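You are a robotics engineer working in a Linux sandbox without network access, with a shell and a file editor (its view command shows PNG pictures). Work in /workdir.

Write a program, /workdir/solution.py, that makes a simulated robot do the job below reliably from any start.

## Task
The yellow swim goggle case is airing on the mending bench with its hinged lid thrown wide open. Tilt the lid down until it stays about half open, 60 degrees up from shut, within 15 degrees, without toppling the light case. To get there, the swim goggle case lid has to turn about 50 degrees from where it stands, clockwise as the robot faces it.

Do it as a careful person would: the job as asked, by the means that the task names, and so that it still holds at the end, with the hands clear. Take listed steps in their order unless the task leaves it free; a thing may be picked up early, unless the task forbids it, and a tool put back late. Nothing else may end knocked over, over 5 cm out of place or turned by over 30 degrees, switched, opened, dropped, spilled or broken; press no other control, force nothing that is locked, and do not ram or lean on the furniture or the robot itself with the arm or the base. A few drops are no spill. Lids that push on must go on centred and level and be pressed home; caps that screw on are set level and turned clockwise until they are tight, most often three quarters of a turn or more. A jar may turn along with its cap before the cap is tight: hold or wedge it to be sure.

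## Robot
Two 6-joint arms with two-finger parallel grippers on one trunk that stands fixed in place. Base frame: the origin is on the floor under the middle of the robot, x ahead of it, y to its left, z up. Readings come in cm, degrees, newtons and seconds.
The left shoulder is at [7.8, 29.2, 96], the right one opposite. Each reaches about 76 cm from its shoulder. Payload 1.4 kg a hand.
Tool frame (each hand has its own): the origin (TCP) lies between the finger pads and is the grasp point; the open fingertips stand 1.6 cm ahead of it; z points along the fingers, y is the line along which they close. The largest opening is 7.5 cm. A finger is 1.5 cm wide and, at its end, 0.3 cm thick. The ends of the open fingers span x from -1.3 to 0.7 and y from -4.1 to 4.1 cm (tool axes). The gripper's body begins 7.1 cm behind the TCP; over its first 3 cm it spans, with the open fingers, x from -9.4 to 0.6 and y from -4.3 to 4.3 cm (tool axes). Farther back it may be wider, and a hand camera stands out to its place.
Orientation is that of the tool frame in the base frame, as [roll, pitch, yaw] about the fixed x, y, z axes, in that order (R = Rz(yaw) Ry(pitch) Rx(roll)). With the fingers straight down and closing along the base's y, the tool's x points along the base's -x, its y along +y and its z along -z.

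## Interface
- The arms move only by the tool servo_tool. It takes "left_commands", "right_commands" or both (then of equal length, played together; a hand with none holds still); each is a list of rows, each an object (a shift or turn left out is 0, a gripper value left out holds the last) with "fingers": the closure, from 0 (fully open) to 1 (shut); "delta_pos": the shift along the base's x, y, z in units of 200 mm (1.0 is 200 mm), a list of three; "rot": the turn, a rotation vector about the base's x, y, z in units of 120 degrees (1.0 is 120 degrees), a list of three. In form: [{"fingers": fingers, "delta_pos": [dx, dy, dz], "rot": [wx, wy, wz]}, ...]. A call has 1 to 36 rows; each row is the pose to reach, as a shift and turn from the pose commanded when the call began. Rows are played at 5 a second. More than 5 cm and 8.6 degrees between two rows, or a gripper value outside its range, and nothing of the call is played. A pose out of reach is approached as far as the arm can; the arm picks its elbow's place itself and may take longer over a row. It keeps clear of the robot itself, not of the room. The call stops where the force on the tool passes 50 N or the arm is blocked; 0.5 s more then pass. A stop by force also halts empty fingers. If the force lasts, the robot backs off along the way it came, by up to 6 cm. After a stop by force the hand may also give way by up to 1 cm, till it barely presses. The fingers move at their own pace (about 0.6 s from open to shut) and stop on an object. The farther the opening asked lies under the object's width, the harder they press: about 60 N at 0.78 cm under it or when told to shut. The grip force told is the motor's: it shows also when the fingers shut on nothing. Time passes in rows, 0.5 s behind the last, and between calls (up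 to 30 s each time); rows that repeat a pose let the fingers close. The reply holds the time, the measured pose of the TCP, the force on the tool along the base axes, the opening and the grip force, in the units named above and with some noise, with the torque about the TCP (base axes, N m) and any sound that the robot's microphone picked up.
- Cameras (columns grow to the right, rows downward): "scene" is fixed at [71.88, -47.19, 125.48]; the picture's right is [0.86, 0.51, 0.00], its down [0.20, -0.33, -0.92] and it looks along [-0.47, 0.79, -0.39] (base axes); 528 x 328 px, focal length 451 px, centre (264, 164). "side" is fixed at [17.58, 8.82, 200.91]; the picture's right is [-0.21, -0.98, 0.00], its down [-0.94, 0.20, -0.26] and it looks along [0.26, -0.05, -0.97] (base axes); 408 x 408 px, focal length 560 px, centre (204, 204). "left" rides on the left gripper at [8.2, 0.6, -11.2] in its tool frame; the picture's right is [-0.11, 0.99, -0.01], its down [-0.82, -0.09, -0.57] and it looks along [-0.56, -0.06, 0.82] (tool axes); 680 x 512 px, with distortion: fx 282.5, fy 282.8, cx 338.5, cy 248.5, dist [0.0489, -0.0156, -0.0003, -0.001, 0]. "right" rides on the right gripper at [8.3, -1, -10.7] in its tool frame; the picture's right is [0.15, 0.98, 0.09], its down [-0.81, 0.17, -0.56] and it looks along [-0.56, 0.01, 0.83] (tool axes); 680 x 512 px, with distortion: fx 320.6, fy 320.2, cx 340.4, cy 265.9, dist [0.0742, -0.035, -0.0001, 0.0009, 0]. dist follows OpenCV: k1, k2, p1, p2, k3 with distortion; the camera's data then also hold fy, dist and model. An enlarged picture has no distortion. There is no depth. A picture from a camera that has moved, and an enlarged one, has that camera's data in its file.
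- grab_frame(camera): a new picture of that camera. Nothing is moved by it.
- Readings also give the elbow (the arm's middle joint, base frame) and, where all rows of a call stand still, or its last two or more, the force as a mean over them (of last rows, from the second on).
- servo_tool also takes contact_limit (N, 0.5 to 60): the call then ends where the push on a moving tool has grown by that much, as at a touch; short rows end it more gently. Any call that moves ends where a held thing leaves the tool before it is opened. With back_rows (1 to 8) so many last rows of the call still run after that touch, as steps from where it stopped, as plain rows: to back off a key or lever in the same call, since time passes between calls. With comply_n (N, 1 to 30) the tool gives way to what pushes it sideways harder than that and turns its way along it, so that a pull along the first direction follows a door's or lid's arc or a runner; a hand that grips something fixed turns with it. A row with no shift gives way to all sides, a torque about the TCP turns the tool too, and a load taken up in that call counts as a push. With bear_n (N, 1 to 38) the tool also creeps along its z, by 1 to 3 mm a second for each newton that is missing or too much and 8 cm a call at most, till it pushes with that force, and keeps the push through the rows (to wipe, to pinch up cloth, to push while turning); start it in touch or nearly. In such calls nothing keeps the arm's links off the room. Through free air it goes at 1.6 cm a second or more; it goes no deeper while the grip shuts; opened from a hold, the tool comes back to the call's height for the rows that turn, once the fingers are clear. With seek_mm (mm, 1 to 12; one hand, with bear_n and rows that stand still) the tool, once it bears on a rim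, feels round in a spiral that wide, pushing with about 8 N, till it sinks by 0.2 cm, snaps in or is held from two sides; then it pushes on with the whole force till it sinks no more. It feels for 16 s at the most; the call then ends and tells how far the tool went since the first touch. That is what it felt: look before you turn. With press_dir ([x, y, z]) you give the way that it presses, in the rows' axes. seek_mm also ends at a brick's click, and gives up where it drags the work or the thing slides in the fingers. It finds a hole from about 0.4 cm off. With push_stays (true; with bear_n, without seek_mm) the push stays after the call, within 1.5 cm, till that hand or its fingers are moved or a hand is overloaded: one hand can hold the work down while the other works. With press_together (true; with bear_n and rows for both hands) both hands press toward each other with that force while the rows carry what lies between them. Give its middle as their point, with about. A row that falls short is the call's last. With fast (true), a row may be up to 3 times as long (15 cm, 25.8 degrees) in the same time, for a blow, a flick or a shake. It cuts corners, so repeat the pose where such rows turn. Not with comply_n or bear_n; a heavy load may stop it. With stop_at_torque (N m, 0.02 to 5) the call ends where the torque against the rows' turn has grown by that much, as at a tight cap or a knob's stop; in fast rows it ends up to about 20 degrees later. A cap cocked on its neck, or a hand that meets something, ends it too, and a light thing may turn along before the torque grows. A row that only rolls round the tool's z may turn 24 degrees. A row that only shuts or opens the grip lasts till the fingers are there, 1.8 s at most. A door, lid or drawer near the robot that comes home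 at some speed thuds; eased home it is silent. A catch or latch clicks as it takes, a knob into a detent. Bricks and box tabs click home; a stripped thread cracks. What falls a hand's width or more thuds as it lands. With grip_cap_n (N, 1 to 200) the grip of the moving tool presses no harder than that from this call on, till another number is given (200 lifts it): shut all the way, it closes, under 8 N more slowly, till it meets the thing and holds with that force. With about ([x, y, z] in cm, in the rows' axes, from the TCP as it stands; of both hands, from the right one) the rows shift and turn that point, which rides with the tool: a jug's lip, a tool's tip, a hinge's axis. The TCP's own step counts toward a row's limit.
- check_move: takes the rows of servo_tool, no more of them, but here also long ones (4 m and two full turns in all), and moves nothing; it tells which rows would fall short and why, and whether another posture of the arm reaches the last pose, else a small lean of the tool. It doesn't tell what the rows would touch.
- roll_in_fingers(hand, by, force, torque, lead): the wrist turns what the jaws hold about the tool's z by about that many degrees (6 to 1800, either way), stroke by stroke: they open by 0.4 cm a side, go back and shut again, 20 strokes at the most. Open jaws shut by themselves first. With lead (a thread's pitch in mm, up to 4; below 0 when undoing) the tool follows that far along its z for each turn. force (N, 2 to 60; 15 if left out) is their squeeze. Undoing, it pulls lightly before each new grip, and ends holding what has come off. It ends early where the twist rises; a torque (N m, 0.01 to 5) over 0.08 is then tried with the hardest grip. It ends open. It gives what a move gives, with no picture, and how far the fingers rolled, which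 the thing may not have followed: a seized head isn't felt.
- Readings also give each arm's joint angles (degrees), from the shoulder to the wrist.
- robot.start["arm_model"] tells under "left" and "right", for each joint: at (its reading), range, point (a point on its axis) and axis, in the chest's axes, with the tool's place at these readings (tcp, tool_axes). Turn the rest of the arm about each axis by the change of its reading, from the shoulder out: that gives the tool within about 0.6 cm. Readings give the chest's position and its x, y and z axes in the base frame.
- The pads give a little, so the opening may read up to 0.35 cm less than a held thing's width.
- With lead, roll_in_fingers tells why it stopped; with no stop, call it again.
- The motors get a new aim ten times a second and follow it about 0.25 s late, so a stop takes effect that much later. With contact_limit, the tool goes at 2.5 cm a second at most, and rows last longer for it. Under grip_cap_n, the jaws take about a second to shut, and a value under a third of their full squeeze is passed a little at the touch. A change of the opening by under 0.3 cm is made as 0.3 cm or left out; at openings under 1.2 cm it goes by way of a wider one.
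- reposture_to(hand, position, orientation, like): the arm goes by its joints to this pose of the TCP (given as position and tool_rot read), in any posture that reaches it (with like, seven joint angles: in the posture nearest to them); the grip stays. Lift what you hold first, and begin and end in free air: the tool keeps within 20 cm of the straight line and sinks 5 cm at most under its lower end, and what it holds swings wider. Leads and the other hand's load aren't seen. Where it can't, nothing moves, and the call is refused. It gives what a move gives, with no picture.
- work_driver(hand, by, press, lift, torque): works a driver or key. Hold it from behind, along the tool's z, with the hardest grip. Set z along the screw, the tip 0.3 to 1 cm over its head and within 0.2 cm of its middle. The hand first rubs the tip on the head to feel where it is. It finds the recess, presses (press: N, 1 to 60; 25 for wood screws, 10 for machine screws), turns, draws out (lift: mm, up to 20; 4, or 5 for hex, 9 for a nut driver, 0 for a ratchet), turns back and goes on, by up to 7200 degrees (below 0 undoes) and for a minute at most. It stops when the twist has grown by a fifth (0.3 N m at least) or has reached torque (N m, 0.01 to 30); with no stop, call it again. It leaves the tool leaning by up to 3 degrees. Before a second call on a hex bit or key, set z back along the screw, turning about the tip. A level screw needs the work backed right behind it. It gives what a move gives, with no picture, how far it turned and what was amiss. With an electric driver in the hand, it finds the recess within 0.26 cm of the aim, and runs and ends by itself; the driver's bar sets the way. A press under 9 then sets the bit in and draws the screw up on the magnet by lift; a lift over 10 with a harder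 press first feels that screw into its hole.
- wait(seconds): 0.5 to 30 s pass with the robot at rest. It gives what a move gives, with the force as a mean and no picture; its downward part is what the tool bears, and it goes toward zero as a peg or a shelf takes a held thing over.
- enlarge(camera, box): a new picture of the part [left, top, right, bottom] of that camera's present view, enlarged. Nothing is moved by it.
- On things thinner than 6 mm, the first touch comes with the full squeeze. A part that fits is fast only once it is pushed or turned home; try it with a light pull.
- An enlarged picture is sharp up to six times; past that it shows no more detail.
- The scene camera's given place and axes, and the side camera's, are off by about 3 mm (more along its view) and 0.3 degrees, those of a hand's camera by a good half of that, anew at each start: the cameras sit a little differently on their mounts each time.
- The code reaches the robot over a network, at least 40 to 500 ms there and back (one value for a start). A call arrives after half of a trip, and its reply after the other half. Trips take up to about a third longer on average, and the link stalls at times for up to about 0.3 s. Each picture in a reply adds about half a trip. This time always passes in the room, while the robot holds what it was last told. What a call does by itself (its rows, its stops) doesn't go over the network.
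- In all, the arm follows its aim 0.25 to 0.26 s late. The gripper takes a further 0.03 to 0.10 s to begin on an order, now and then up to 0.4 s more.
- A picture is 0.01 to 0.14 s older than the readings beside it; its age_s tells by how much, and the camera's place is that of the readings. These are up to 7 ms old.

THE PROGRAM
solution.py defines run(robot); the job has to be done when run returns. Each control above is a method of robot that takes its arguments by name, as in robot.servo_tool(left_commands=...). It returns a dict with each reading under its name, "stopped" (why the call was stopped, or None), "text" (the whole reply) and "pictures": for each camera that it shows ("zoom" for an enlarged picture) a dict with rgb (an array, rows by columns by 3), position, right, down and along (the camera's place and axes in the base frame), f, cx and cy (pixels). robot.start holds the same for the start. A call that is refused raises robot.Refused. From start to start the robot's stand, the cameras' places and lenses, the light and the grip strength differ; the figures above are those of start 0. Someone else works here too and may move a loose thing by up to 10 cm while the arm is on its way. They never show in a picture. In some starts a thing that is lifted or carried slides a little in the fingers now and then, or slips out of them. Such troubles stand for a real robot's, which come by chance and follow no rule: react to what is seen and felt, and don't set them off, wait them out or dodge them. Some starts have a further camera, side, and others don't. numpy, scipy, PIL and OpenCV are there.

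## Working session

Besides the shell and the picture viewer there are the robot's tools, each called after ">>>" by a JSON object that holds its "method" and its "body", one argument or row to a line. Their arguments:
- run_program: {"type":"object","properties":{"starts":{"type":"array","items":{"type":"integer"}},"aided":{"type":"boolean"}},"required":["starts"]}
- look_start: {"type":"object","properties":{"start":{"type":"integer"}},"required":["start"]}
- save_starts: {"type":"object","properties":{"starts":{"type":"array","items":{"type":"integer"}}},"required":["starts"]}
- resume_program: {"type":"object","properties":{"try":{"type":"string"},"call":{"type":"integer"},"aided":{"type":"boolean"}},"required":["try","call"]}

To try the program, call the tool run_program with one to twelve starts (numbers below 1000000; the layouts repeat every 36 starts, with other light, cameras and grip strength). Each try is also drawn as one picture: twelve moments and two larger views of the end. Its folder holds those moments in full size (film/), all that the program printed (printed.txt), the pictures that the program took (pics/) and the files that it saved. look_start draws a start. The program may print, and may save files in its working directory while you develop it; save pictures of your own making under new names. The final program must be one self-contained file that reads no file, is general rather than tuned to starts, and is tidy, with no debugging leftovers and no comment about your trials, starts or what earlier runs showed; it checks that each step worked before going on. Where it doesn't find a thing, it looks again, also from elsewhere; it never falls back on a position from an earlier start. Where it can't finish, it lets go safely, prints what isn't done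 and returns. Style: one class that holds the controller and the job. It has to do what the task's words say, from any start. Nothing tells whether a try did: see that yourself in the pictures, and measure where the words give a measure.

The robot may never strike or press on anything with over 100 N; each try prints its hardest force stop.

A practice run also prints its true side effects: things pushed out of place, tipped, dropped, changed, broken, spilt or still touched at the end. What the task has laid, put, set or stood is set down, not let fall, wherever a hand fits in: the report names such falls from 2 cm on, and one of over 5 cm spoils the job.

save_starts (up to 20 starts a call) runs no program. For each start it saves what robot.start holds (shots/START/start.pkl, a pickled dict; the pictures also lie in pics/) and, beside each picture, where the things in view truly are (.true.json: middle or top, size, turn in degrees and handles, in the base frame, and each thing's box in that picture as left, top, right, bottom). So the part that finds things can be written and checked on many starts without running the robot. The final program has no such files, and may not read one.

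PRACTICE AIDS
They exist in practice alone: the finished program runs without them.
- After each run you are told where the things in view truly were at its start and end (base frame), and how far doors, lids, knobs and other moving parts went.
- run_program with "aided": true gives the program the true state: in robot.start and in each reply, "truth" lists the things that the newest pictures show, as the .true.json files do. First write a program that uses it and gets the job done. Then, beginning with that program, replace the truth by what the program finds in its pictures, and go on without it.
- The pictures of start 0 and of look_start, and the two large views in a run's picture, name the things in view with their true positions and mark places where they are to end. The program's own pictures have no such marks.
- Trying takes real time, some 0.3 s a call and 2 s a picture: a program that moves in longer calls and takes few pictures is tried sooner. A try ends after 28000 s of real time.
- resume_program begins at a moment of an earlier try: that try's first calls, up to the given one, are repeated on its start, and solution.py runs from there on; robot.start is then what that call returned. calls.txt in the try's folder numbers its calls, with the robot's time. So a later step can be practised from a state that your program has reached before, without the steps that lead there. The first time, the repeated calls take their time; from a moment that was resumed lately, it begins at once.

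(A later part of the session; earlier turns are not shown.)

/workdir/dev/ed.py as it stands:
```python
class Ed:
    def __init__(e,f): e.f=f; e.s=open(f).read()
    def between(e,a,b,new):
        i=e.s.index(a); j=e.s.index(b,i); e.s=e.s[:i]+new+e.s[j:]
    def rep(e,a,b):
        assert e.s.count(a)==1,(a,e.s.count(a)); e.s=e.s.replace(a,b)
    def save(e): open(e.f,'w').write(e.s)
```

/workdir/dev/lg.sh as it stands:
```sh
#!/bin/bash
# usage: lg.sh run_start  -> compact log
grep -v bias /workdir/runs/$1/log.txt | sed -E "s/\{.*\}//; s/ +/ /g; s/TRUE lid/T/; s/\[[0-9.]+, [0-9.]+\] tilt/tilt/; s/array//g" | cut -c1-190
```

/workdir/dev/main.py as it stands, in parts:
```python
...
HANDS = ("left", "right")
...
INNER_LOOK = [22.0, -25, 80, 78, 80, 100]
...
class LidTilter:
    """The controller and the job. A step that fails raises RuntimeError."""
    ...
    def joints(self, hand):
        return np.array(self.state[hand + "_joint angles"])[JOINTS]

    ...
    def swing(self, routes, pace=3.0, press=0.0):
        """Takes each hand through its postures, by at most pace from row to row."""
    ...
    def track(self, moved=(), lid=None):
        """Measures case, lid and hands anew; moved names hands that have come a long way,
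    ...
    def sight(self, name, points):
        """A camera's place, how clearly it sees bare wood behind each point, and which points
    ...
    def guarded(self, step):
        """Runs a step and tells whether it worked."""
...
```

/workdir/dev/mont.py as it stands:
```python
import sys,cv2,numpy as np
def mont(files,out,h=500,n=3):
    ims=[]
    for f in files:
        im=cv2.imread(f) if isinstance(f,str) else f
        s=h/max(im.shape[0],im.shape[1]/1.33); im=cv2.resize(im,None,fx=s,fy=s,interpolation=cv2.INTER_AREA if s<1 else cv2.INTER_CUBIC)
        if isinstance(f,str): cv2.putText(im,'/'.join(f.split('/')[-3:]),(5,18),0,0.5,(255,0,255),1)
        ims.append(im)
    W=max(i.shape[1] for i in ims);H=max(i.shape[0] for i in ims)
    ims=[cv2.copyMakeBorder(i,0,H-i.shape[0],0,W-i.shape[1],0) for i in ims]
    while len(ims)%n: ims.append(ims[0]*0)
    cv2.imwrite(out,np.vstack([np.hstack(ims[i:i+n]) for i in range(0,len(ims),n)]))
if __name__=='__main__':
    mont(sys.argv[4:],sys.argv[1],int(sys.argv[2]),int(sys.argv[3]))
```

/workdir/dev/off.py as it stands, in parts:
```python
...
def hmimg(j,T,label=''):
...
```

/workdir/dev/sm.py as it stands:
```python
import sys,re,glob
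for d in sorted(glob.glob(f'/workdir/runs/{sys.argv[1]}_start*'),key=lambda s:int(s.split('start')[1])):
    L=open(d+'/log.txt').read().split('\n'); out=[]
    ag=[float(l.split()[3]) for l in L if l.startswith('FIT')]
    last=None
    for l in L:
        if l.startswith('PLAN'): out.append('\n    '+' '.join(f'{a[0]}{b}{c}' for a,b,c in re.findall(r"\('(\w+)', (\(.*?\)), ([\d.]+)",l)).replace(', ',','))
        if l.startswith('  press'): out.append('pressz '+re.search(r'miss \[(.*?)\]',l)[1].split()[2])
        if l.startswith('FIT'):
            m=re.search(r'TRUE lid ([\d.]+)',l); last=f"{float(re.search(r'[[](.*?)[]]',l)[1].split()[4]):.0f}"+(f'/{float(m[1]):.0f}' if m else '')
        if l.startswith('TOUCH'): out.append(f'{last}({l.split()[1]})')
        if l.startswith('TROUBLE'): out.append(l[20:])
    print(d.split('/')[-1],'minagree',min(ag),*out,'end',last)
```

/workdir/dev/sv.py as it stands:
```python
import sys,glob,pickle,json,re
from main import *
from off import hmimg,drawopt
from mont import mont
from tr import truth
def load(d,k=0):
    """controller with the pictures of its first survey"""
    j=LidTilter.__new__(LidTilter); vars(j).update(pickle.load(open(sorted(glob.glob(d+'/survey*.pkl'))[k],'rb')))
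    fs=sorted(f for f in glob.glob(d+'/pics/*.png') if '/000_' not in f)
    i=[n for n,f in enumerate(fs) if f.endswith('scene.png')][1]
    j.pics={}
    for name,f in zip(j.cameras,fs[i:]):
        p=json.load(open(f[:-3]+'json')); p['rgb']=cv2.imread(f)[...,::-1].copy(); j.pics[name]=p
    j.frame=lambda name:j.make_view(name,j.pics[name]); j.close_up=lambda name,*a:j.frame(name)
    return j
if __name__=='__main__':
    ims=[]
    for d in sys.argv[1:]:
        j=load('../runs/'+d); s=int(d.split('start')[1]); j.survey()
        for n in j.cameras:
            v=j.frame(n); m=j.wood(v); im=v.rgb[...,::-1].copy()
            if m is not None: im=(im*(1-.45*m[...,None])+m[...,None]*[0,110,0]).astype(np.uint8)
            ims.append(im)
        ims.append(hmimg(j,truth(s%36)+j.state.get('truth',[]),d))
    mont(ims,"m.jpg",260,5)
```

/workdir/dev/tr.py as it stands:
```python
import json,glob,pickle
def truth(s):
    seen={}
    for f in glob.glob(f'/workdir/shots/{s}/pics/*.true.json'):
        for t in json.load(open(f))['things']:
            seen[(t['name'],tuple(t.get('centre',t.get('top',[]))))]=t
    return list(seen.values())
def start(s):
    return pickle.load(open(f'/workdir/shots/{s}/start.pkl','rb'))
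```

View /workdir/dev/m.jpg

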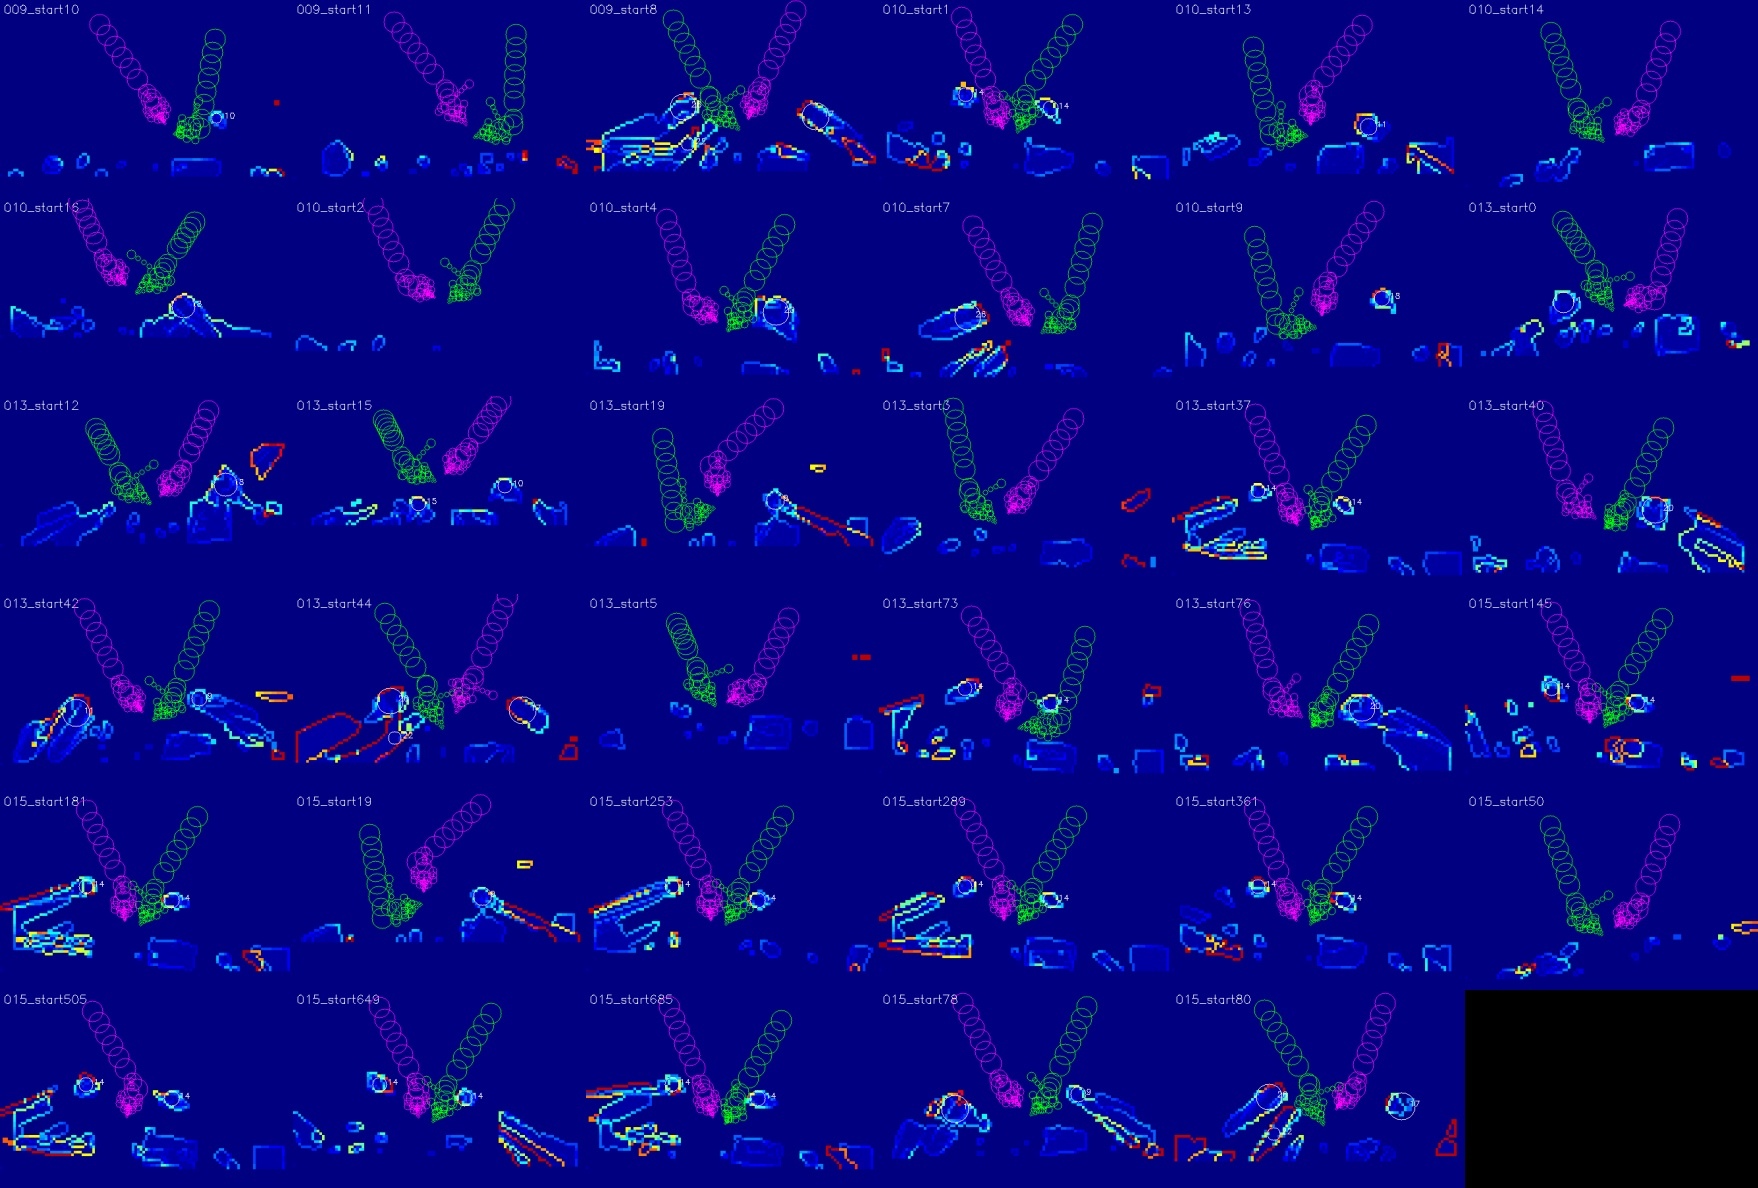

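```bash
cd /workdir/dev && cp main.py main_e.py && python3 - <<'E'
from ed import Ed
e=Ed('main.py')
e.between('        """The sights of all cameras. With none','        found += [self.sight(name','''        """The sights of all cameras; those on the hands look from two places each."""
        home = {hand: [self.joints(hand)] for hand in HANDS}
        self.swing({hand: [INNER_LOOK] for hand in HANDS})
        placed = self.guarded(lambda: self.track(moved=HANDS))
        found = [self.sight(hand, points) for hand in HANDS if placed]
        self.swing(home)
        self.track(moved=HANDS)
''')
e.save()
E
grep -n "def hmimg" -A14 off.py; cd .. && cat dev/main.py dev/debug.py > solution.py
```

```text
12:def hmimg(j,T,label=''):
13-    origin,dist=j.free; h=(dist==0).sum(-1)
14-    im=np.zeros((75,111),np.uint8); im[:len(h)]=(h*8)[:75]
15-    im=cv2.applyColorMap(cv2.resize(im,None,fx=4,fy=4,interpolation=0),cv2.COLORMAP_JET)
16-    for o in T:
17-        if o.get('size',[0,0,0])[2]>2:
18-            q=(int((o['centre'][1]+55.5)*4),int((o['centre'][0]-14.5)*4)); cv2.circle(im,q,int(o['size'][0]*2),(255,255,255),1); cv2.putText(im,str(round(o['size'][2])),(q[0]+12,q[1]),0,.4,(255,255,255))
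19-    cv2.putText(im,label,(5,20),0,.6,(255,255,255))
20-    return im
21-def drawopt(im,o,col):
22-    for c,r in zip(o.spheres[0][-1],o.spheres[1]): cv2.circle(im,(int((c[1]+55.5)*4),int((c[0]-14.5)*4)),int(r*4),col,1)
23-if __name__=='__main__':
24-  ims=[]
25-  for s in S:
26-    r=Fake(s); j=LidTilter(r)
```

>>> {"method": "run_program", "body": {
  "starts": [37,505,649,361,73,80,44,8,76,78],
  "aided": true
}}

```text
start 37: the program ran to its end; ended at 221 s after 146 calls; force stops 0; side effects: none; picture: runs/016_start37/film.png
truly, at the start (base frame, cm): swim goggle case lid middle [62.8, -10.5, 99.6], turned to 110.0 degrees (shut 0.0, open 110.0); body lotion bottle middle [50.4, -22.8, 100.6], turned -60.0 degrees; body lotion pump middle [50.0, -23.0, 110.2], slid to -0.0 (shut 0.0, open 1.3); bubble bath bottle middle [55.6, 9.7, 100.6], turned 16.0 degrees; bubble bath flip lid middle [55.7, 9.6, 108.3], turned to -0.0 degrees (shut 0.0, open 150.0); thread spool middle [67.2, -32.4, 96.1], turned 149.0 degrees; swim goggle case middle [66.5, -6.3, 95.5], turned 140.0 degrees; thread spool middle [71.0, -22.2, 96.1], turned 138.0 degrees; size tab middle [71.0, -10.0, 93.4], turned -104.0 degrees
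truly, at the end (base frame, cm): swim goggle case lid middle [64.4, -8.7, 101.0], turned to 64.4 degrees (shut 0.0, open 110.0); body lotion pump middle [50.0, -23.0, 110.2], slid to -0.0 (shut 0.0, open 1.3); body lotion bottle middle [50.4, -22.8, 100.6], turned -60.0 degrees; bubble bath flip lid middle [55.7, 9.8, 108.3], turned to -0.0 degrees (shut 0.0, open 150.0); bubble bath bottle middle [55.7, 9.9, 100.6], turned 16.0 degrees
truly, parts that move: swim goggle case lid turns from 0 (shut) to 110 (open) degrees: 110 at the start, 64.4 to 110 on the way, 64.4 at the end; body lotion pump slides from 0 (shut) to 13 (open) mm: -0 at the start, -0 to -0 on the way, -0 at the end; bubble bath flip lid turns from 0 (shut) to 150 (open) degrees: -0 at the start, -0 to -0 on the way, -0 at the end; stitch count dial turns from 0 (shut) to 90 (open) degrees: 0 at the start, 0 to 0 on the way, 0 at the end; shuttle cover turns from 0 (shut) to 80 (open) degrees: -0 at the start, -0 to -0 on the way, -0 at the end; thread tension dial turns from 0 (shut) to 180 (open) degrees: 90 at the start, 90 to 90 on the way, 90 at the end; sewing machine run switch turns from -10 (shut) to 10 (open) degrees: -10 at the start, -10 to -10 on the way, -10 at the end; sewing machine power switch turns from -10 (shut) to 10 (open) degrees: -10 at the start, -10 to -10 on the way, -10 at the end
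Trouble: the left hand did not get to its place.
Done: the lid stands 66 degrees open; 60 were asked for.

start 505: the program ran to its end; ended at 138 s after 101 calls; force stops 0; side effects: none; picture: runs/016_start505/film.png
truly, at the start (base frame, cm): swim goggle case lid middle [62.8, -10.5, 99.6], turned to 110.0 degrees (shut 0.0, open 110.0); body lotion bottle middle [50.4, -22.8, 100.6], turned -60.0 degrees; body lotion pump middle [50.0, -23.0, 110.2], slid to -0.0 (shut 0.0, open 1.3); bubble bath bottle middle [55.6, 9.7, 100.6], turned 16.0 degrees; bubble bath flip lid middle [55.7, 9.6, 108.3], turned to -0.0 degrees (shut 0.0, open 150.0); swim goggle case middle [66.5, -6.3, 95.5], turned 140.0 degrees; thread spool middle [71.0, -22.2, 96.1], turned 138.0 degrees; size tab middle [71.0, -10.0, 93.4], turned -104.0 degrees
truly, at the end (base frame, cm): swim goggle case lid middle [64.6, -8.9, 101.0], turned to 62.6 degrees (shut 0.0, open 110.0); body lotion pump middle [50.0, -23.0, 110.2], slid to -0.0 (shut 0.0, open 1.3); body lotion bottle middle [50.4, -22.8, 100.6], turned -60.0 degrees; bubble bath flip lid middle [55.7, 9.6, 108.3], turned to -0.0 degrees (shut 0.0, open 150.0); bubble bath bottle middle [55.6, 9.7, 100.6], turned 16.0 degrees
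truly, parts that move: swim goggle case lid turns from 0 (shut) to 110 (open) degrees: 110 at the start, 62.2 to 110 on the way, 62.6 at the end; body lotion pump slides from 0 (shut) to 13 (open) mm: -0 at the start, -0 to -0 on the way, -0 at the end; bubble bath flip lid turns from 0 (shut) to 150 (open) degrees: -0 at the start, -0 to -0 on the way, -0 at the end; stitch count dial turns from 0 (shut) to 90 (open) degrees: 0 at the start, 0 to 0 on the way, 0 at the end; shuttle cover turns from 0 (shut) to 80 (open) degrees: -0 at the start, -0 to -0 on the way, -0 at the end
Done: the lid stands 64 degrees open; 60 were asked for.

start 649: the program ran to its end; ended at 114 s after 107 calls; force stops 0; side effects: none; picture: runs/016_start649/film.png
truly, at the start (base frame, cm): swim goggle case lid middle [62.8, -10.5, 99.6], turned to 110.0 degrees (shut 0.0, open 110.0); body lotion bottle middle [50.4, -22.7, 100.6], turned -60.0 degrees; body lotion pump middle [50.0, -23.0, 110.2], slid to -0.0 (shut 0.0, open 1.3); bubble bath bottle middle [55.6, 9.7, 100.6], turned 16.0 degrees; bubble bath flip lid middle [55.7, 9.6, 108.3], turned to -0.0 degrees (shut 0.0, open 150.0); thread spool middle [67.2, -32.4, 96.1], turned 149.0 degrees; swim goggle case middle [66.5, -6.3, 95.5], turned 140.0 degrees; thread spool middle [71.0, -22.2, 96.1], turned 138.0 degrees; size tab middle [71.0, -10.0, 93.4], turned -104.0 degrees
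truly, at the end (base frame, cm): swim goggle case lid middle [64.9, -8.5, 101.0], turned to 57.9 degrees (shut 0.0, open 110.0); body lotion pump middle [50.0, -23.0, 110.2], slid to -0.0 (shut 0.0, open 1.3); body lotion bottle middle [50.4, -22.7, 100.6], turned -60.0 degrees; bubble bath flip lid middle [55.7, 9.6, 108.3], turned to -0.0 degrees (shut 0.0, open 150.0); bubble bath bottle middle [55.6, 9.7, 100.6], turned 16.0 degrees
truly, parts that move: swim goggle case lid turns from 0 (shut) to 110 (open) degrees: 110 at the start, 57 to 110 on the way, 57.9 at the end; body lotion pump slides from 0 (shut) to 13 (open) mm: -0 at the start, -0 to -0 on the way, -0 at the end; bubble bath flip lid turns from 0 (shut) to 150 (open) degrees: -0 at the start, -0 to -0 on the way, -0 at the end; stitch count dial turns from 0 (shut) to 90 (open) degrees: 0 at the start, 0 to 0 on the way, 0 at the end; shuttle cover turns from 0 (shut) to 80 (open) degrees: -0 at the start, -0 to -0 on the way, -0 at the end; sewing machine power switch turns from -10 (shut) to 10 (open) degrees: -10 at the start, -10 to -10 on the way, -10 at the end
Done: the lid stands 59 degrees open; 60 were asked for.

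start 361: the program ran to its end; ended at 115 s after 107 calls; force stops 0; side effects: none; picture: runs/016_start361/film.png
truly, at the start (base frame, cm): swim goggle case lid middle [62.8, -10.5, 99.6], turned to 110.0 degrees (shut 0.0, open 110.0); body lotion bottle middle [50.4, -22.8, 100.6], turned -60.0 degrees; body lotion pump middle [50.1, -23.0, 110.2], slid to -0.0 (shut 0.0, open 1.3); bubble bath bottle middle [55.6, 9.7, 100.6], turned 16.0 degrees; bubble bath flip lid middle [55.7, 9.6, 108.3], turned to -0.0 degrees (shut 0.0, open 150.0); thread spool middle [67.2, -32.4, 96.1], turned 149.0 degrees; swim goggle case middle [66.5, -6.3, 95.5], turned 140.0 degrees; thread spool middle [71.0, -22.2, 96.1], turned 138.0 degrees; size tab middle [71.0, -10.0, 93.4], turned -104.0 degrees
truly, at the end (base frame, cm): swim goggle case lid middle [64.9, -9.1, 101.0], turned to 63.5 degrees (shut 0.0, open 110.0); body lotion pump middle [50.1, -23.0, 110.2], slid to -0.0 (shut 0.0, open 1.3); body lotion bottle middle [50.4, -22.8, 100.6], turned -60.0 degrees; bubble bath flip lid middle [55.7, 9.6, 108.3], turned to -0.0 degrees (shut 0.0, open 150.0); bubble bath bottle middle [55.6, 9.7, 100.6], turned 16.0 degrees
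truly, parts that move: swim goggle case lid turns from 0 (shut) to 110 (open) degrees: 110 at the start, 56.9 to 110 on the way, 63.5 at the end; body lotion pump slides from 0 (shut) to 13 (open) mm: -0 at the start, -0 to -0 on the way, -0 at the end; bubble bath flip lid turns from 0 (shut) to 150 (open) degrees: -0 at the start, -0 to -0 on the way, -0 at the end; stitch count dial turns from 0 (shut) to 90 (open) degrees: 0 at the start, 0 to 0 on the way, 0 at the end; shuttle cover turns from 0 (shut) to 80 (open) degrees: -0 at the start, -0 to -0 on the way, -0 at the end; sewing machine power switch turns from -10 (shut) to 10 (open) degrees: -10 at the start, -10 to -10 on the way, -10 at the end
Done: the lid stands 64 degrees open; 60 were asked for.

start 73: the program ran to its end; ended at 119 s after 102 calls; force stops 0; side effects: none; picture: runs/016_start73/film.png
truly, at the start (base frame, cm): swim goggle case lid middle [62.8, -10.5, 99.6], turned to 110.0 degrees (shut 0.0, open 110.0); body lotion bottle middle [50.4, -22.8, 100.6], turned -60.0 degrees; body lotion pump middle [50.1, -23.0, 110.2], slid to -0.0 (shut 0.0, open 1.3); bubble bath bottle middle [55.6, 9.7, 100.6], turned 16.0 degrees; bubble bath flip lid middle [55.7, 9.6, 108.3], turned to -0.0 degrees (shut 0.0, open 150.0); thread spool middle [67.2, -32.4, 96.1], turned 149.0 degrees; swim goggle case middle [66.5, -6.3, 95.5], turned 140.0 degrees; thread spool middle [71.0, -22.2, 96.1], turned 138.0 degrees; size tab middle [71.0, -10.0, 93.4], turned -104.0 degrees
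truly, at the end (base frame, cm): swim goggle case lid middle [64.6, -8.5, 101.0], turned to 60.6 degrees (shut 0.0, open 110.0); body lotion pump middle [50.1, -23.0, 110.2], slid to -0.0 (shut 0.0, open 1.3); body lotion bottle middle [50.4, -22.8, 100.6], turned -60.0 degrees; bubble bath flip lid middle [55.7, 9.6, 108.3], turned to -0.0 degrees (shut 0.0, open 150.0); bubble bath bottle middle [55.6, 9.7, 100.6], turned 16.0 degrees
truly, parts that move: swim goggle case lid turns from 0 (shut) to 110 (open) degrees: 110 at the start, 60.6 to 110 on the way, 60.6 at the end; body lotion pump slides from 0 (shut) to 13 (open) mm: -0 at the start, -0 to -0 on the way, -0 at the end; bubble bath flip lid turns from 0 (shut) to 150 (open) degrees: -0 at the start, -0 to -0 on the way, -0 at the end; stitch count dial turns from 0 (shut) to 90 (open) degrees: 0 at the start, 0 to 0 on the way, 0 at the end; shuttle cover turns from 0 (shut) to 80 (open) degrees: -0 at the start, -0 to -0 on the way, -0 at the end; sewing machine power switch turns from -10 (shut) to 10 (open) degrees: -10 at the start, -10 to -10 on the way, -10 at the end; thread tension dial turns from 0 (shut) to 180 (open) degrees: 90 at the start, 90 to 90 on the way, 90 at the end
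Done: the lid stands 62 degrees open; 60 were asked for.

start 80: the program ran to its end; ended at 151 s after 106 calls; force stops 0; side effects: none; picture: runs/016_start80/film.png
truly, at the start (base frame, cm): swim goggle case lid middle [58.2, 8.3, 104.4], turned to 110.0 degrees (shut 0.0, open 110.0); fabric dye box middle [58.6, 31.6, 107.0], turned -128.0 degrees; vinegar bottle middle [55.2, -18.7, 111.5], turned 125.0 degrees; swim goggle case middle [63.1, 6.3, 100.4], turned 68.0 degrees
truly, at the end (base frame, cm): swim goggle case lid middle [60.5, 7.5, 105.7], turned to 61.2 degrees (shut 0.0, open 110.0); vinegar bottle middle [55.2, -18.7, 111.5], turned 125.0 degrees; fabric dye box middle [58.6, 31.6, 107.0], turned -128.0 degrees; dry shampoo can middle [69.0, -16.8, 109.2], turned -68.0 degrees; swim goggle case middle [63.2, 6.4, 100.4], turned 68.0 degrees
truly, parts that move: swim goggle case lid turns from 0 (shut) to 110 (open) degrees: 110 at the start, 61.2 to 110 on the way, 61.2 at the end; stitch count dial turns from 0 (shut) to 90 (open) degrees: 0 at the start, 0 to 0 on the way, 0 at the end; sewing machine power switch turns from -10 (shut) to 10 (open) degrees: -10 at the start, -10 to -10 on the way, -10 at the end; sewing machine run switch turns from -10 (shut) to 10 (open) degrees: -10 at the start, -10 to -10 on the way, -10 at the end
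Done: the lid stands 61 degrees open; 60 were asked for.

start 44: the program ran to its end; ended at 118 s after 101 calls; force stops 0; side effects: none; picture: runs/016_start44/film.png
truly, at the start (base frame, cm): swim goggle case lid middle [58.2, 8.3, 104.4], turned to 110.0 degrees (shut 0.0, open 110.0); fabric dye box middle [58.6, 31.6, 107.0], turned -128.0 degrees; vinegar bottle middle [55.2, -18.7, 111.5], turned 125.0 degrees; swim goggle case middle [63.1, 6.3, 100.4], turned 68.0 degrees
truly, at the end (base frame, cm): swim goggle case lid middle [60.3, 7.5, 105.7], turned to 63.3 degrees (shut 0.0, open 110.0); vinegar bottle middle [55.2, -18.7, 111.5], turned 125.0 degrees; fabric dye box middle [58.6, 31.6, 107.0], turned -128.0 degrees; dry shampoo can middle [69.0, -16.8, 109.2], turned -68.0 degrees; swim goggle case middle [63.2, 6.3, 100.4], turned 68.0 degrees
truly, parts that move: swim goggle case lid turns from 0 (shut) to 110 (open) degrees: 110 at the start, 63.3 to 110 on the way, 63.3 at the end; thread tension dial turns from 0 (shut) to 180 (open) degrees: 90 at the start, 90 to 90 on the way, 90 at the end; stitch count dial turns from 0 (shut) to 90 (open) degrees: 0 at the start, 0 to 0 on the way, 0 at the end; sewing machine power switch turns from -10 (shut) to 10 (open) degrees: -10 at the start, -10 to -10 on the way, -10 at the end; sewing machine run switch turns from -10 (shut) to 10 (open) degrees: -10 at the start, -10 to -10 on the way, -10 at the end
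Done: the lid stands 65 degrees open; 60 were asked for.

start 8: the program ran to its end; ended at 126 s after 102 calls; force stops 0; side effects: none; picture: runs/016_start8/film.png
truly, at the start (base frame, cm): swim goggle case lid middle [58.2, 8.3, 104.4], turned to 110.0 degrees (shut 0.0, open 110.0); fabric dye box middle [58.6, 31.6, 107.0], turned -128.0 degrees; vinegar bottle middle [55.2, -18.7, 111.5], turned 125.0 degrees; swim goggle case middle [63.1, 6.3, 100.4], turned 68.0 degrees
truly, at the end (base frame, cm): swim goggle case lid middle [60.5, 7.3, 105.7], turned to 60.4 degrees (shut 0.0, open 110.0); vinegar bottle middle [55.2, -18.7, 111.5], turned 125.0 degrees; fabric dye box middle [58.6, 31.6, 107.0], turned -128.0 degrees; dry shampoo can middle [69.0, -16.8, 109.2], turned -68.0 degrees; swim goggle case middle [63.2, 6.3, 100.4], turned 68.0 degrees
truly, parts that move: swim goggle case lid turns from 0 (shut) to 110 (open) degrees: 110 at the start, 59.5 to 110 on the way, 60.4 at the end; stitch count dial turns from 0 (shut) to 90 (open) degrees: 0 at the start, 0 to 0 on the way, 0 at the end; sewing machine power switch turns from -10 (shut) to 10 (open) degrees: -10 at the start, -10 to -10 on the way, -10 at the end; sewing machine run switch turns from -10 (shut) to 10 (open) degrees: -10 at the start, -10 to -10 on the way, -10 at the end
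Done: the lid stands 62 degrees open; 60 were asked for.

start 76: the program ran to its end; ended at 105 s after 102 calls; force stops 0; side effects: none; picture: runs/016_start76/film.png
truly, at the start (base frame, cm): swim goggle case lid middle [61.1, -9.2, 94.7], turned to 110.0 degrees (shut 0.0, open 110.0); white wash bottle middle [57.9, 16.5, 98.6], turned -39.0 degrees; swim goggle case middle [65.8, -6.2, 90.5], turned 124.0 degrees; thread spool middle [75.0, -24.1, 91.0], turned 157.0 degrees; empty bobbin middle [78.4, -30.4, 89.0], turned -134.0 degrees; size tab middle [77.0, -13.3, 88.5], turned -158.0 degrees; thread spool middle [80.6, -23.2, 91.0], turned -178.0 degrees; sewing tape measure middle [79.9, -46.2, 89.2], turned -144.0 degrees; lint roller middle [80.5, -55.4, 91.2], turned 176.0 degrees
truly, at the end (base frame, cm): swim goggle case lid middle [63.5, -8.5, 96.0], turned to 62.2 degrees (shut 0.0, open 110.0); white wash bottle middle [57.9, 16.5, 98.6], turned -39.0 degrees
truly, parts that move: swim goggle case lid turns from 0 (shut) to 110 (open) degrees: 110 at the start, 62 to 110 on the way, 62.2 at the end; stitch count dial turns from 0 (shut) to 90 (open) degrees: 0 at the start, 0 to 0 on the way, 0 at the end; sewing machine power switch turns from -10 (shut) to 10 (open) degrees: -10 at the start, -10 to -10 on the way, -10 at the end; sewing machine run switch turns from -10 (shut) to 10 (open) degrees: -10 at the start, -10 to -10 on the way, -10 at the end; shuttle cover turns from 0 (shut) to 80 (open) degrees: -0 at the start, -0 to -0 on the way, -0 at the end; thread tension dial turns from 0 (shut) to 180 (open) degrees: 90 at the start, 90 to 90 on the way, 90 at the end
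Done: the lid stands 63 degrees open; 60 were asked for.

start 78: the program ran to its end; ended at 99 s after 101 calls; force stops 0; side effects: none; picture: runs/016_start78/film.png
truly, at the start (base frame, cm): swim goggle case lid middle [59.0, -4.7, 101.9], turned to 104.5 degrees (shut 0.0, open 110.0); pain relief box middle [54.2, 20.0, 100.2], turned -168.0 degrees; toilet roll middle [59.5, -26.7, 100.9], turned -85.0 degrees; thread spool middle [70.0, -28.7, 98.2], turned -133.0 degrees; swim goggle case middle [63.1, -1.4, 97.5], turned 128.0 degrees; thread spool middle [65.2, -14.9, 98.2], turned 165.0 degrees
truly, at the end (base frame, cm): swim goggle case lid middle [60.8, -3.3, 102.9], turned to 61.1 degrees (shut 0.0, open 110.0); pain relief box middle [54.2, 20.0, 100.2], turned -168.0 degrees; toilet roll middle [59.5, -26.7, 100.9], turned -85.0 degrees; thread spool middle [65.2, -14.9, 98.2], turned 165.0 degrees; thread spool middle [70.0, -28.7, 98.2], turned -133.0 degrees
truly, parts that move: swim goggle case lid turns from 0 (shut) to 110 (open) degrees: 104.5 at the start, 61.1 to 104.6 on the way, 61.1 at the end; stitch count dial turns from 0 (shut) to 90 (open) degrees: 0 at the start, 0 to 0 on the way, 0 at the end; shuttle cover turns from 0 (shut) to 80 (open) degrees: -0 at the start, -0 to -0 on the way, -0 at the end; thread tension dial turns from 0 (shut) to 180 (open) degrees: 90 at the start, 90 to 90 on the way, 90 at the end; sewing machine power switch turns from -10 (shut) to 10 (open) degrees: -10 at the start, -10 to -10 on the way, -10 at the end; sewing machine run switch turns from -10 (shut) to 10 (open) degrees: -10 at the start, -10 to -10 on the way, -10 at the end
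Done: the lid stands 61 degrees open; 60 were asked for.
```

```bash
cd /workdir/dev && python3 -W ignore sm.py 016; ./lg.sh 016_start37 | head -60; sed -i 's/h=(dist==0)/h=(dist<=0)/' off.py; OMP_NUM_THREADS=1 python3 -W ignore - <<'E'
from sv import *
ims=[]
for d in sorted(glob.glob('../runs/016_*')):
  for f in sorted(glob.glob(d+'/survey*.pkl')):
    j=LidTilter.__new__(LidTilter); vars(j).update(pickle.load(open(f,'rb'))); s=int(d.split('start')[1])
    ims.append(hmimg(j,[t for t in truth(s%36)+j.state.get('truth',[]) if 'foot_top_z' in t and t['size'][2]>6.5],d[8:]))
mont(ims,'m.jpg',260,4)
E
```

```text
016_start8 minagree 0.75 
    r(50,20,-75)3.78 l(0,30,0,0.4)0.11 pressz -0.46 111/110(18.5) 98/98(9.0) 80/77(9.0) 70/69(8.5) 61/60(7.0) end 62/60
016_start37 minagree 0.77 
    l(110,20,-90)8.08 r(-60,30,0,0.4)1.29 ('the left hand did not get to its place') 
    l(70,26,-30)5.1 r(-45,30,0,0.4)2.45 pressz -0.11 111/110(20.0) 106/105(0.0) 93/92(1.0) 77/76(-0.5) 66/64(-0.5) end 66/64
016_start44 minagree 0.71 
    r(40,14,-75)3.32 l(15,30,0,0.2)0.42 pressz -0.31 111/110(22.5) 105/105(-0.5) 88/87(0.5) 72/72(1.5) 66/63(-1.5) end 65/63
016_start73 minagree 0.71 
    l(60,26,-30)5.33 r(-45,30,0,0.0)6.29 pressz -0.07 110/110(23.0) 100/101(4.0) 79/79(5.0) 69/68(6.0) 62/61(7.0) end 62/61
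016_start76 minagree 0.74 
    l(50,26,-45)5.28 r(15,30,0,0.4)0.17 pressz 0.06 110/110(22.0) 98/99(6.5) 82/82(4.5) 70/69(4.0) 63/62(3.0) end 63/62
016_start78 minagree 0.75 
    l(60,26,-45)1.81 r(0,30,0,0.4)0.11 pressz 0.04 105/105(19.5) 96/95(5.0) 80/78(3.0) 73/70(0.5) 64/61(0.0) end 61/61
016_start80 minagree 0.84 
    r(30,8,-75)6.19 l(15,30,50,0.2)0.61 pressz 0.17 110/110(17.0) 109/109(-5.5) 98/98(-4.0) 78/80(-4.0) 66/66(-5.0) 62/61(-5.0) end 61/61
016_start361 minagree 0.75 
    l(60,26,-45)6.19 r(-45,30,0,0.2)5.24 pressz 0.01 110/110(21.5) 110/110(-3.5) 98/98(-4.5) 81/80(-7.0) 69/67(-8.0) 60/57(-5.0) end 64/64
016_start505 minagree 0.7 
    l(50,26,-45)9.64 r(-30,30,0,0.2)10.01 pressz 0.13 110/110(19.5) 104/103(3.5) 82/82(4.5) 71/70(3.0) 63/62(2.0) end 64/63
016_start649 minagree 0.72 
    l(60,26,-45)6.15 r(-45,30,0,0.2)7.06 pressz -0.11 112/110(21.0) 112/110(-4.0) 101/99(-5.5) 80/78(-7.0) 70/66(-8.5) 61/57(-5.5) end 59/58
 move 3.0 left [ 27.89 30.09 115.43] miss [-0.21 0.05 0.83] lag [ 0.2 -0.3 1. -0.9 0.2 0.1] T 110.0 front 49 
 move 3.0 right [ 27.83 -27.99 114.93] miss [-0.17 -0.09 0.33] lag [-0.3 0. -0.4 -0.3 -0.1 -0.4] T 110.0 front 49 
 move 7.2 left [ 31.37 24.25 121.95] miss [ 0.39 -0.33 0.04] lag [ 0.1 -0.1 -0.2 -0.2 0. -0.4] T 110.0 front 49 
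 move 7.2 right [ 31.16 -24.25 121.7 ] miss [ 0.19 0.32 -0.21] lag [-0.1 0. -0.2 -0. 0. -0.3] T 110.0 front 49 
FIT 1 True 0.86 [ 66.46 -5.95 97.49 49.93 111.06 5.71 1.79 0.75 0.51] T 110.0 front 49 
 move 18.7 left [ 26.92 13.99 123.08] miss [ 0.31 -0.04 -0.14] lag [ 0.3 0. -0.2 0.3 0.2 0.3] T 110.0 front 49 
 move 18.7 right [ 26.64 -13.93 123.94] miss [ 0.21 0.01 -0.14] lag [-0.2 0.3 -0.2 0.2 -0.7 0. ] T 110.0 front 49 
FIT 2 True 0.9 [ 66.48 -5.96 97.49 49.59 110.8 5.71 1.79 0.75 0.51] T 110.0 front 49 
 move 28.8 left [ 31.01 24.38 121.56] miss [-0.23 0.06 0.16] lag [ 0. -0.2 0.5 -0.6 0.1 -0.2] T 110.0 front 49 
 move 28.8 right [ 30.85 -24.33 121.96] miss [-0.31 0. 0.15] lag [-0.4 -0.2 0.5 -0.7 -0.1 -0.7] T 110.0 front 49 
FIT 3 True 0.86 [ 66.47 -5.94 97.49 49.86 111.01 5.72 1.79 0.75 0.51] T 110.0 front 49 
PLAN [('left', (110, 20, -90), 8.08, ([16., 59., 46., 11., 49., 72.])), ('right', (-60, 30, 0, 0.4), 1.29, ([ 28., 26., 86., 15., 122., 21.]))] 2.9
 move 39.7 left [ 39.1 11.13 121.05] miss [ 0.22 -0.17 -0.03] lag [ 0.2 0.1 -0. -0.6 -0.1 0.1] T 110.0 front 49 [66.5, -6.3] tilt 1
 move 43.1 left [ 46.43 -2.84 123.69] miss [0.22 0.04 0.04] lag [ 0.3 0.3 0. -0.6 -0.3 0.4] T 110.0 front 49 [66.5, -6.3] tilt 1
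FIT 4 True 0.88 [ 66.46 -5.94 97.49 49.8 111.03 5.71 1.79 0.76 0.51] T 110.0 front 49 [66.5, -6.3] tilt 1
 move 50.7 left [ 65.23 0.53 106.28] miss [-0.84 -0.65 4.75] lag [-0.7 3.3 1.4 0.1 1.3 -2.3] T 110.0 front 49 [66.5, -6.3] tilt 1
FIT 5 True 0.88 [ 66.47 -5.93 97.5 49.71 110.89 5.72 1.79 0.76 0.51] T 110.0 front 49 [66.5, -6.3] tilt 1
 move 57.8 left [ 63.71 -2.01 106.47] miss [-0.55 -0.39 6.97] lag [ 0.1 3.5 2.2 3. 2.4 -4.4] T 110.0 front 49 [66.5, -6.3] tilt 1
 move 62.7 left [ 64.09 -1.83 106.15] miss [-0.17 -0.21 6.65] lag [-0.2 4.7 3.7 2.9 1.9 -5.4] T 110.0 front 49 [66.5, -6.3] tilt 1
 move 68.3 left [ 64.08 -1.84 106.14] miss [-0.18 -0.22 6.64] lag [-0.3 4.9 3.1 3.4 1.7 -5.7] T 110.0 front 49 [66.5, -6.3] tilt 1
 move 73.9 left [ 64.14 -1.77 106.19] miss [-0.12 -0.15 6.69] lag [-0.2 5.1 2.8 3.9 1.7 -5.9] T 110.0 front 49 [66.5, -6.3] tilt 1
TROUBLE RuntimeError('the left hand did not get to its place')
 move 79.5 left [ 64.41 0.12 105.71] miss [-0.92 -0.85 4.43] lag [-0.8 3.8 1. 1.9 1.8 -4.2] T 110.0 front 49 [66.5, -6.3] tilt 1
 move 84.9 left [ 45.66 -2.81 122.64] miss [-0.04 0.01 -0.64] lag [ 0.1 -0.3 -0.4 0.8 0.1 0.1] T 110.0 front 49 [66.5, -6.3] tilt 1
 move 88.3 left [ 38.14 11.55 120.77] miss [-0.23 0.19 0.06] lag [ 0.1 -0.4 0.6 0.3 0.5 -0.5] T 110.0 front 49 [66.5, -6.3] tilt 1
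 move 91.9 left [ 30.48 24.59 120.92] miss [-0.32 0.31 0.05] lag [-0.2 -0. 0.4 0.1 0. -0.2] T 110.0 front 49 
 move 93.1 left [ 30.85 24.45 120.34] miss [ 0.2 -0.12 -0.38] lag [-0.4 0.2 0.2 0.3 -0.5 0. ] T 110.0 front 49 
 move 93.1 right [ 30.82 -24.45 122.58] miss [-0.2 -0. 0.2] lag [-0.6 -0.2 0.5 -0.6 -0.3 -0.6] T 110.0 front 49 
FIT 6 True 0.86 [ 66.48 -5.93 97.47 49.85 111.01 5.71 1.79 0.76 0.51] T 110.0 front 49 
 move 104.6 left [ 26.91 13.98 123.03] miss [ 0.28 -0. -0.19] lag [-0.1 0.3 -0.5 0.5 -0.3 0.3] T 110.0 front 49 
 move 104.6 right [ 26.75 -13.82 123.94] miss [ 0.36 0.09 -0.15] lag [-0.1 0.1 -0.4 0.5 -0.1 0.2] T 110.0 front 49 
FIT 7 True 0.9 [ 66.49 -5.93 97.47 49.61 110.89 5.71 1.79 0.76 0.51] T 110.0 front 49 
 move 114.5 left [ 30.77 24.57 121.19] miss [-0.21 0.05 0.17] lag [ 0.4 -0.2 0.4 -0.4 0.6 0.1] T 110.0 front 49 
 move 114.5 right [ 30.5 -24.59 122.41] miss [-0.24 0.03 0.25] lag [-0.6 -0.4 0.8 -0.7 -0.4 -0.5] T 110.0 front 49 
FIT 8 True 0.88 [ 66.48 -5.91 97.47 49.8 111.01 5.71 1.79 0.76 0.51] T 110.0 front 49 
PLAN [('left', (70, 26, -30), 5.1, ([29., 45., 61., 10., 98., 34.])), ('right', (-45, 30, 0, 0.4), 2.45, ([ 24., 22., 92., 7., 106., 10.]))] 2.9
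 move 124.7 left [ 45.09 11.81 120.73] miss [ 0.14 -0.13 -0.07] lag [ 0.3 0.5 -0.4 -0.1 0.4 0.2] T 110.0 front 49 [66.5, -6.3] tilt 1
 move 127.5 left [ 54.96 -8.84 112.32] miss [-0.05 -0.14 0.21] lag [ 0.1 1.2 -1.4 0.7 0.3 0.2] T 110.0 front 49 [66.5, -6.3] tilt 1
FIT 9 True 0.84 [ 66.47 -5.96 97.48 49.8 110.91 5.71 1.79 0.76 0.51] T 110.0 front 49 [66.5, -6.3] tilt 1
 move 133.0 left [ 65.17 0.35 104.03] miss [ 0.04 0.08 -0.63] lag [-0.2 1.1 -0.4 0.1 -0.5 -0.1] T 110.0 front 49 [66.5, -6.3] tilt 1
FIT 10 True 0.86 [ 66.46 -5.96 97.48 49.88 110.92 5.71 1.79 0.76 0.51] T 110.0 front 49 [66.5, -6.3] tilt 1
 move 138.5 left [63.76 -2.11 99.27] miss [ 0.02 0.01 -0.41] lag [ 0.3 -1.2 0.7 -0.7 0.6 0.6] T 110.0 front 49 [66.5, -6.3] tilt 1
FIT 11 True 0.86 [ 66.38 -6.08 97.52 50.22 110.78 5.7 1.79 0.76 0.51] T 110.0 front 49 [66.5, -6.3] tilt 1
 move 142.2 left [63.41 -2.2 99.39] miss [-0.23 0.05 -0.34] lag [ 0.2 -0.9 0.2 0.1 0.3 0.3] T 110.0 front 49 [66.5, -6.3] tilt 1
 press 146.8 left [63.71 -2.25 97.84] miss [ 0.07 0. -0.11] lag [-0.1 2. 1.1 3.9 0. -0.6] T 110.0 front 49 [66.6, -6.3] tilt 1
FIT 12 True 0.83 [ 66.52 -6.06 97.47 50.01 110.52 5.7 1.79 0.76 0.51] T 110.0 front 49 [66.6, -6.3] tilt 1
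 move 151.6 right [ 36.95 -19.31 117.2 ] miss [ 0.15 0.19 -0.64] lag [-0.1 -0.1 -0.1 -0.8 -0.1 0.1] T 110.0 front 49 [66.6, -6.3] tilt 1
 move 154.2 right [ 41.94 -9.26 112.18] miss [ 0.21 0.17 -0.06] lag [ 0.1 0.4 -0.5 -0.2 0.2 0.5] T 110.0 front 49 [66.6, -6.3] tilt 1
FIT 13 True 0.83 [ 66.53 -6.07 97.46 50.1 110.58 5.7 1.79 0.76 0.51] T 110.0 front 49 [66.6, -6.3] tilt 1
 move 159.6 right [ 53.09 -11.26 104.99] miss [-0.03 0.03 -0.22] lag [-0.3 0.5 -0.5 -0.6 -0.6 -0.5] T 110.0 front 49 [66.6, -6.3] tilt 1
FIT 14 True 0.84 [ 66.54 -6.08 97.46 49.99 110.52 5.7 1.79 0.75 0.52] T 110.0 front 49 [66.6, -6.3] tilt 1
 move 165.5 right [ 57.81 -11.76 99.82] miss [ 0.04 0.01 -0.1 ] lag [-0.2 0.8 -0.8 -0.1 -0.2 0.4] T 110.0 front 49 [66.6, -6.3] tilt 1
FIT 15 True 0.8 [ 66.53 -6.08 97.44 50.03 110.54 5.7 1.79 0.76 0.52] T 110.0 front 49 [66.6, -6.3] tilt 1
TOUCH 20.0
 move 170.9 right [ 59.08 -10.2 100.49] miss [0.03 0.05 0.07] lag [ 0.2 0.8 -1. 0.8 0.4 0.5] T 105.0 front 49 [66.6, -6.3] tilt 1
FIT 16 True 0.77 [ 66.52 -6.01 97.44 49.98 105.59 5.7 1.79 0.76 0.52] T 105.0 front 49 [66.6, -6.3] tilt 1
TOUCH 0.0
 move 175.4 right [ 59.5 -9.61 101.2 ] miss [-0.03 -0.03 -0.07] lag [ 0.2 0.6 -0.6 0.3 0.3 0.6] T 92.1 front 49 [66.6, -6.3] tilt 1
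FIT 17 True 0.83 [66.49 -5.99 97.45 50.06 92.98 5.7 1.79 0.76 0.52] T 92.1 front 49 [66.6, -6.3] tilt 1
TOUCH 1.0
```

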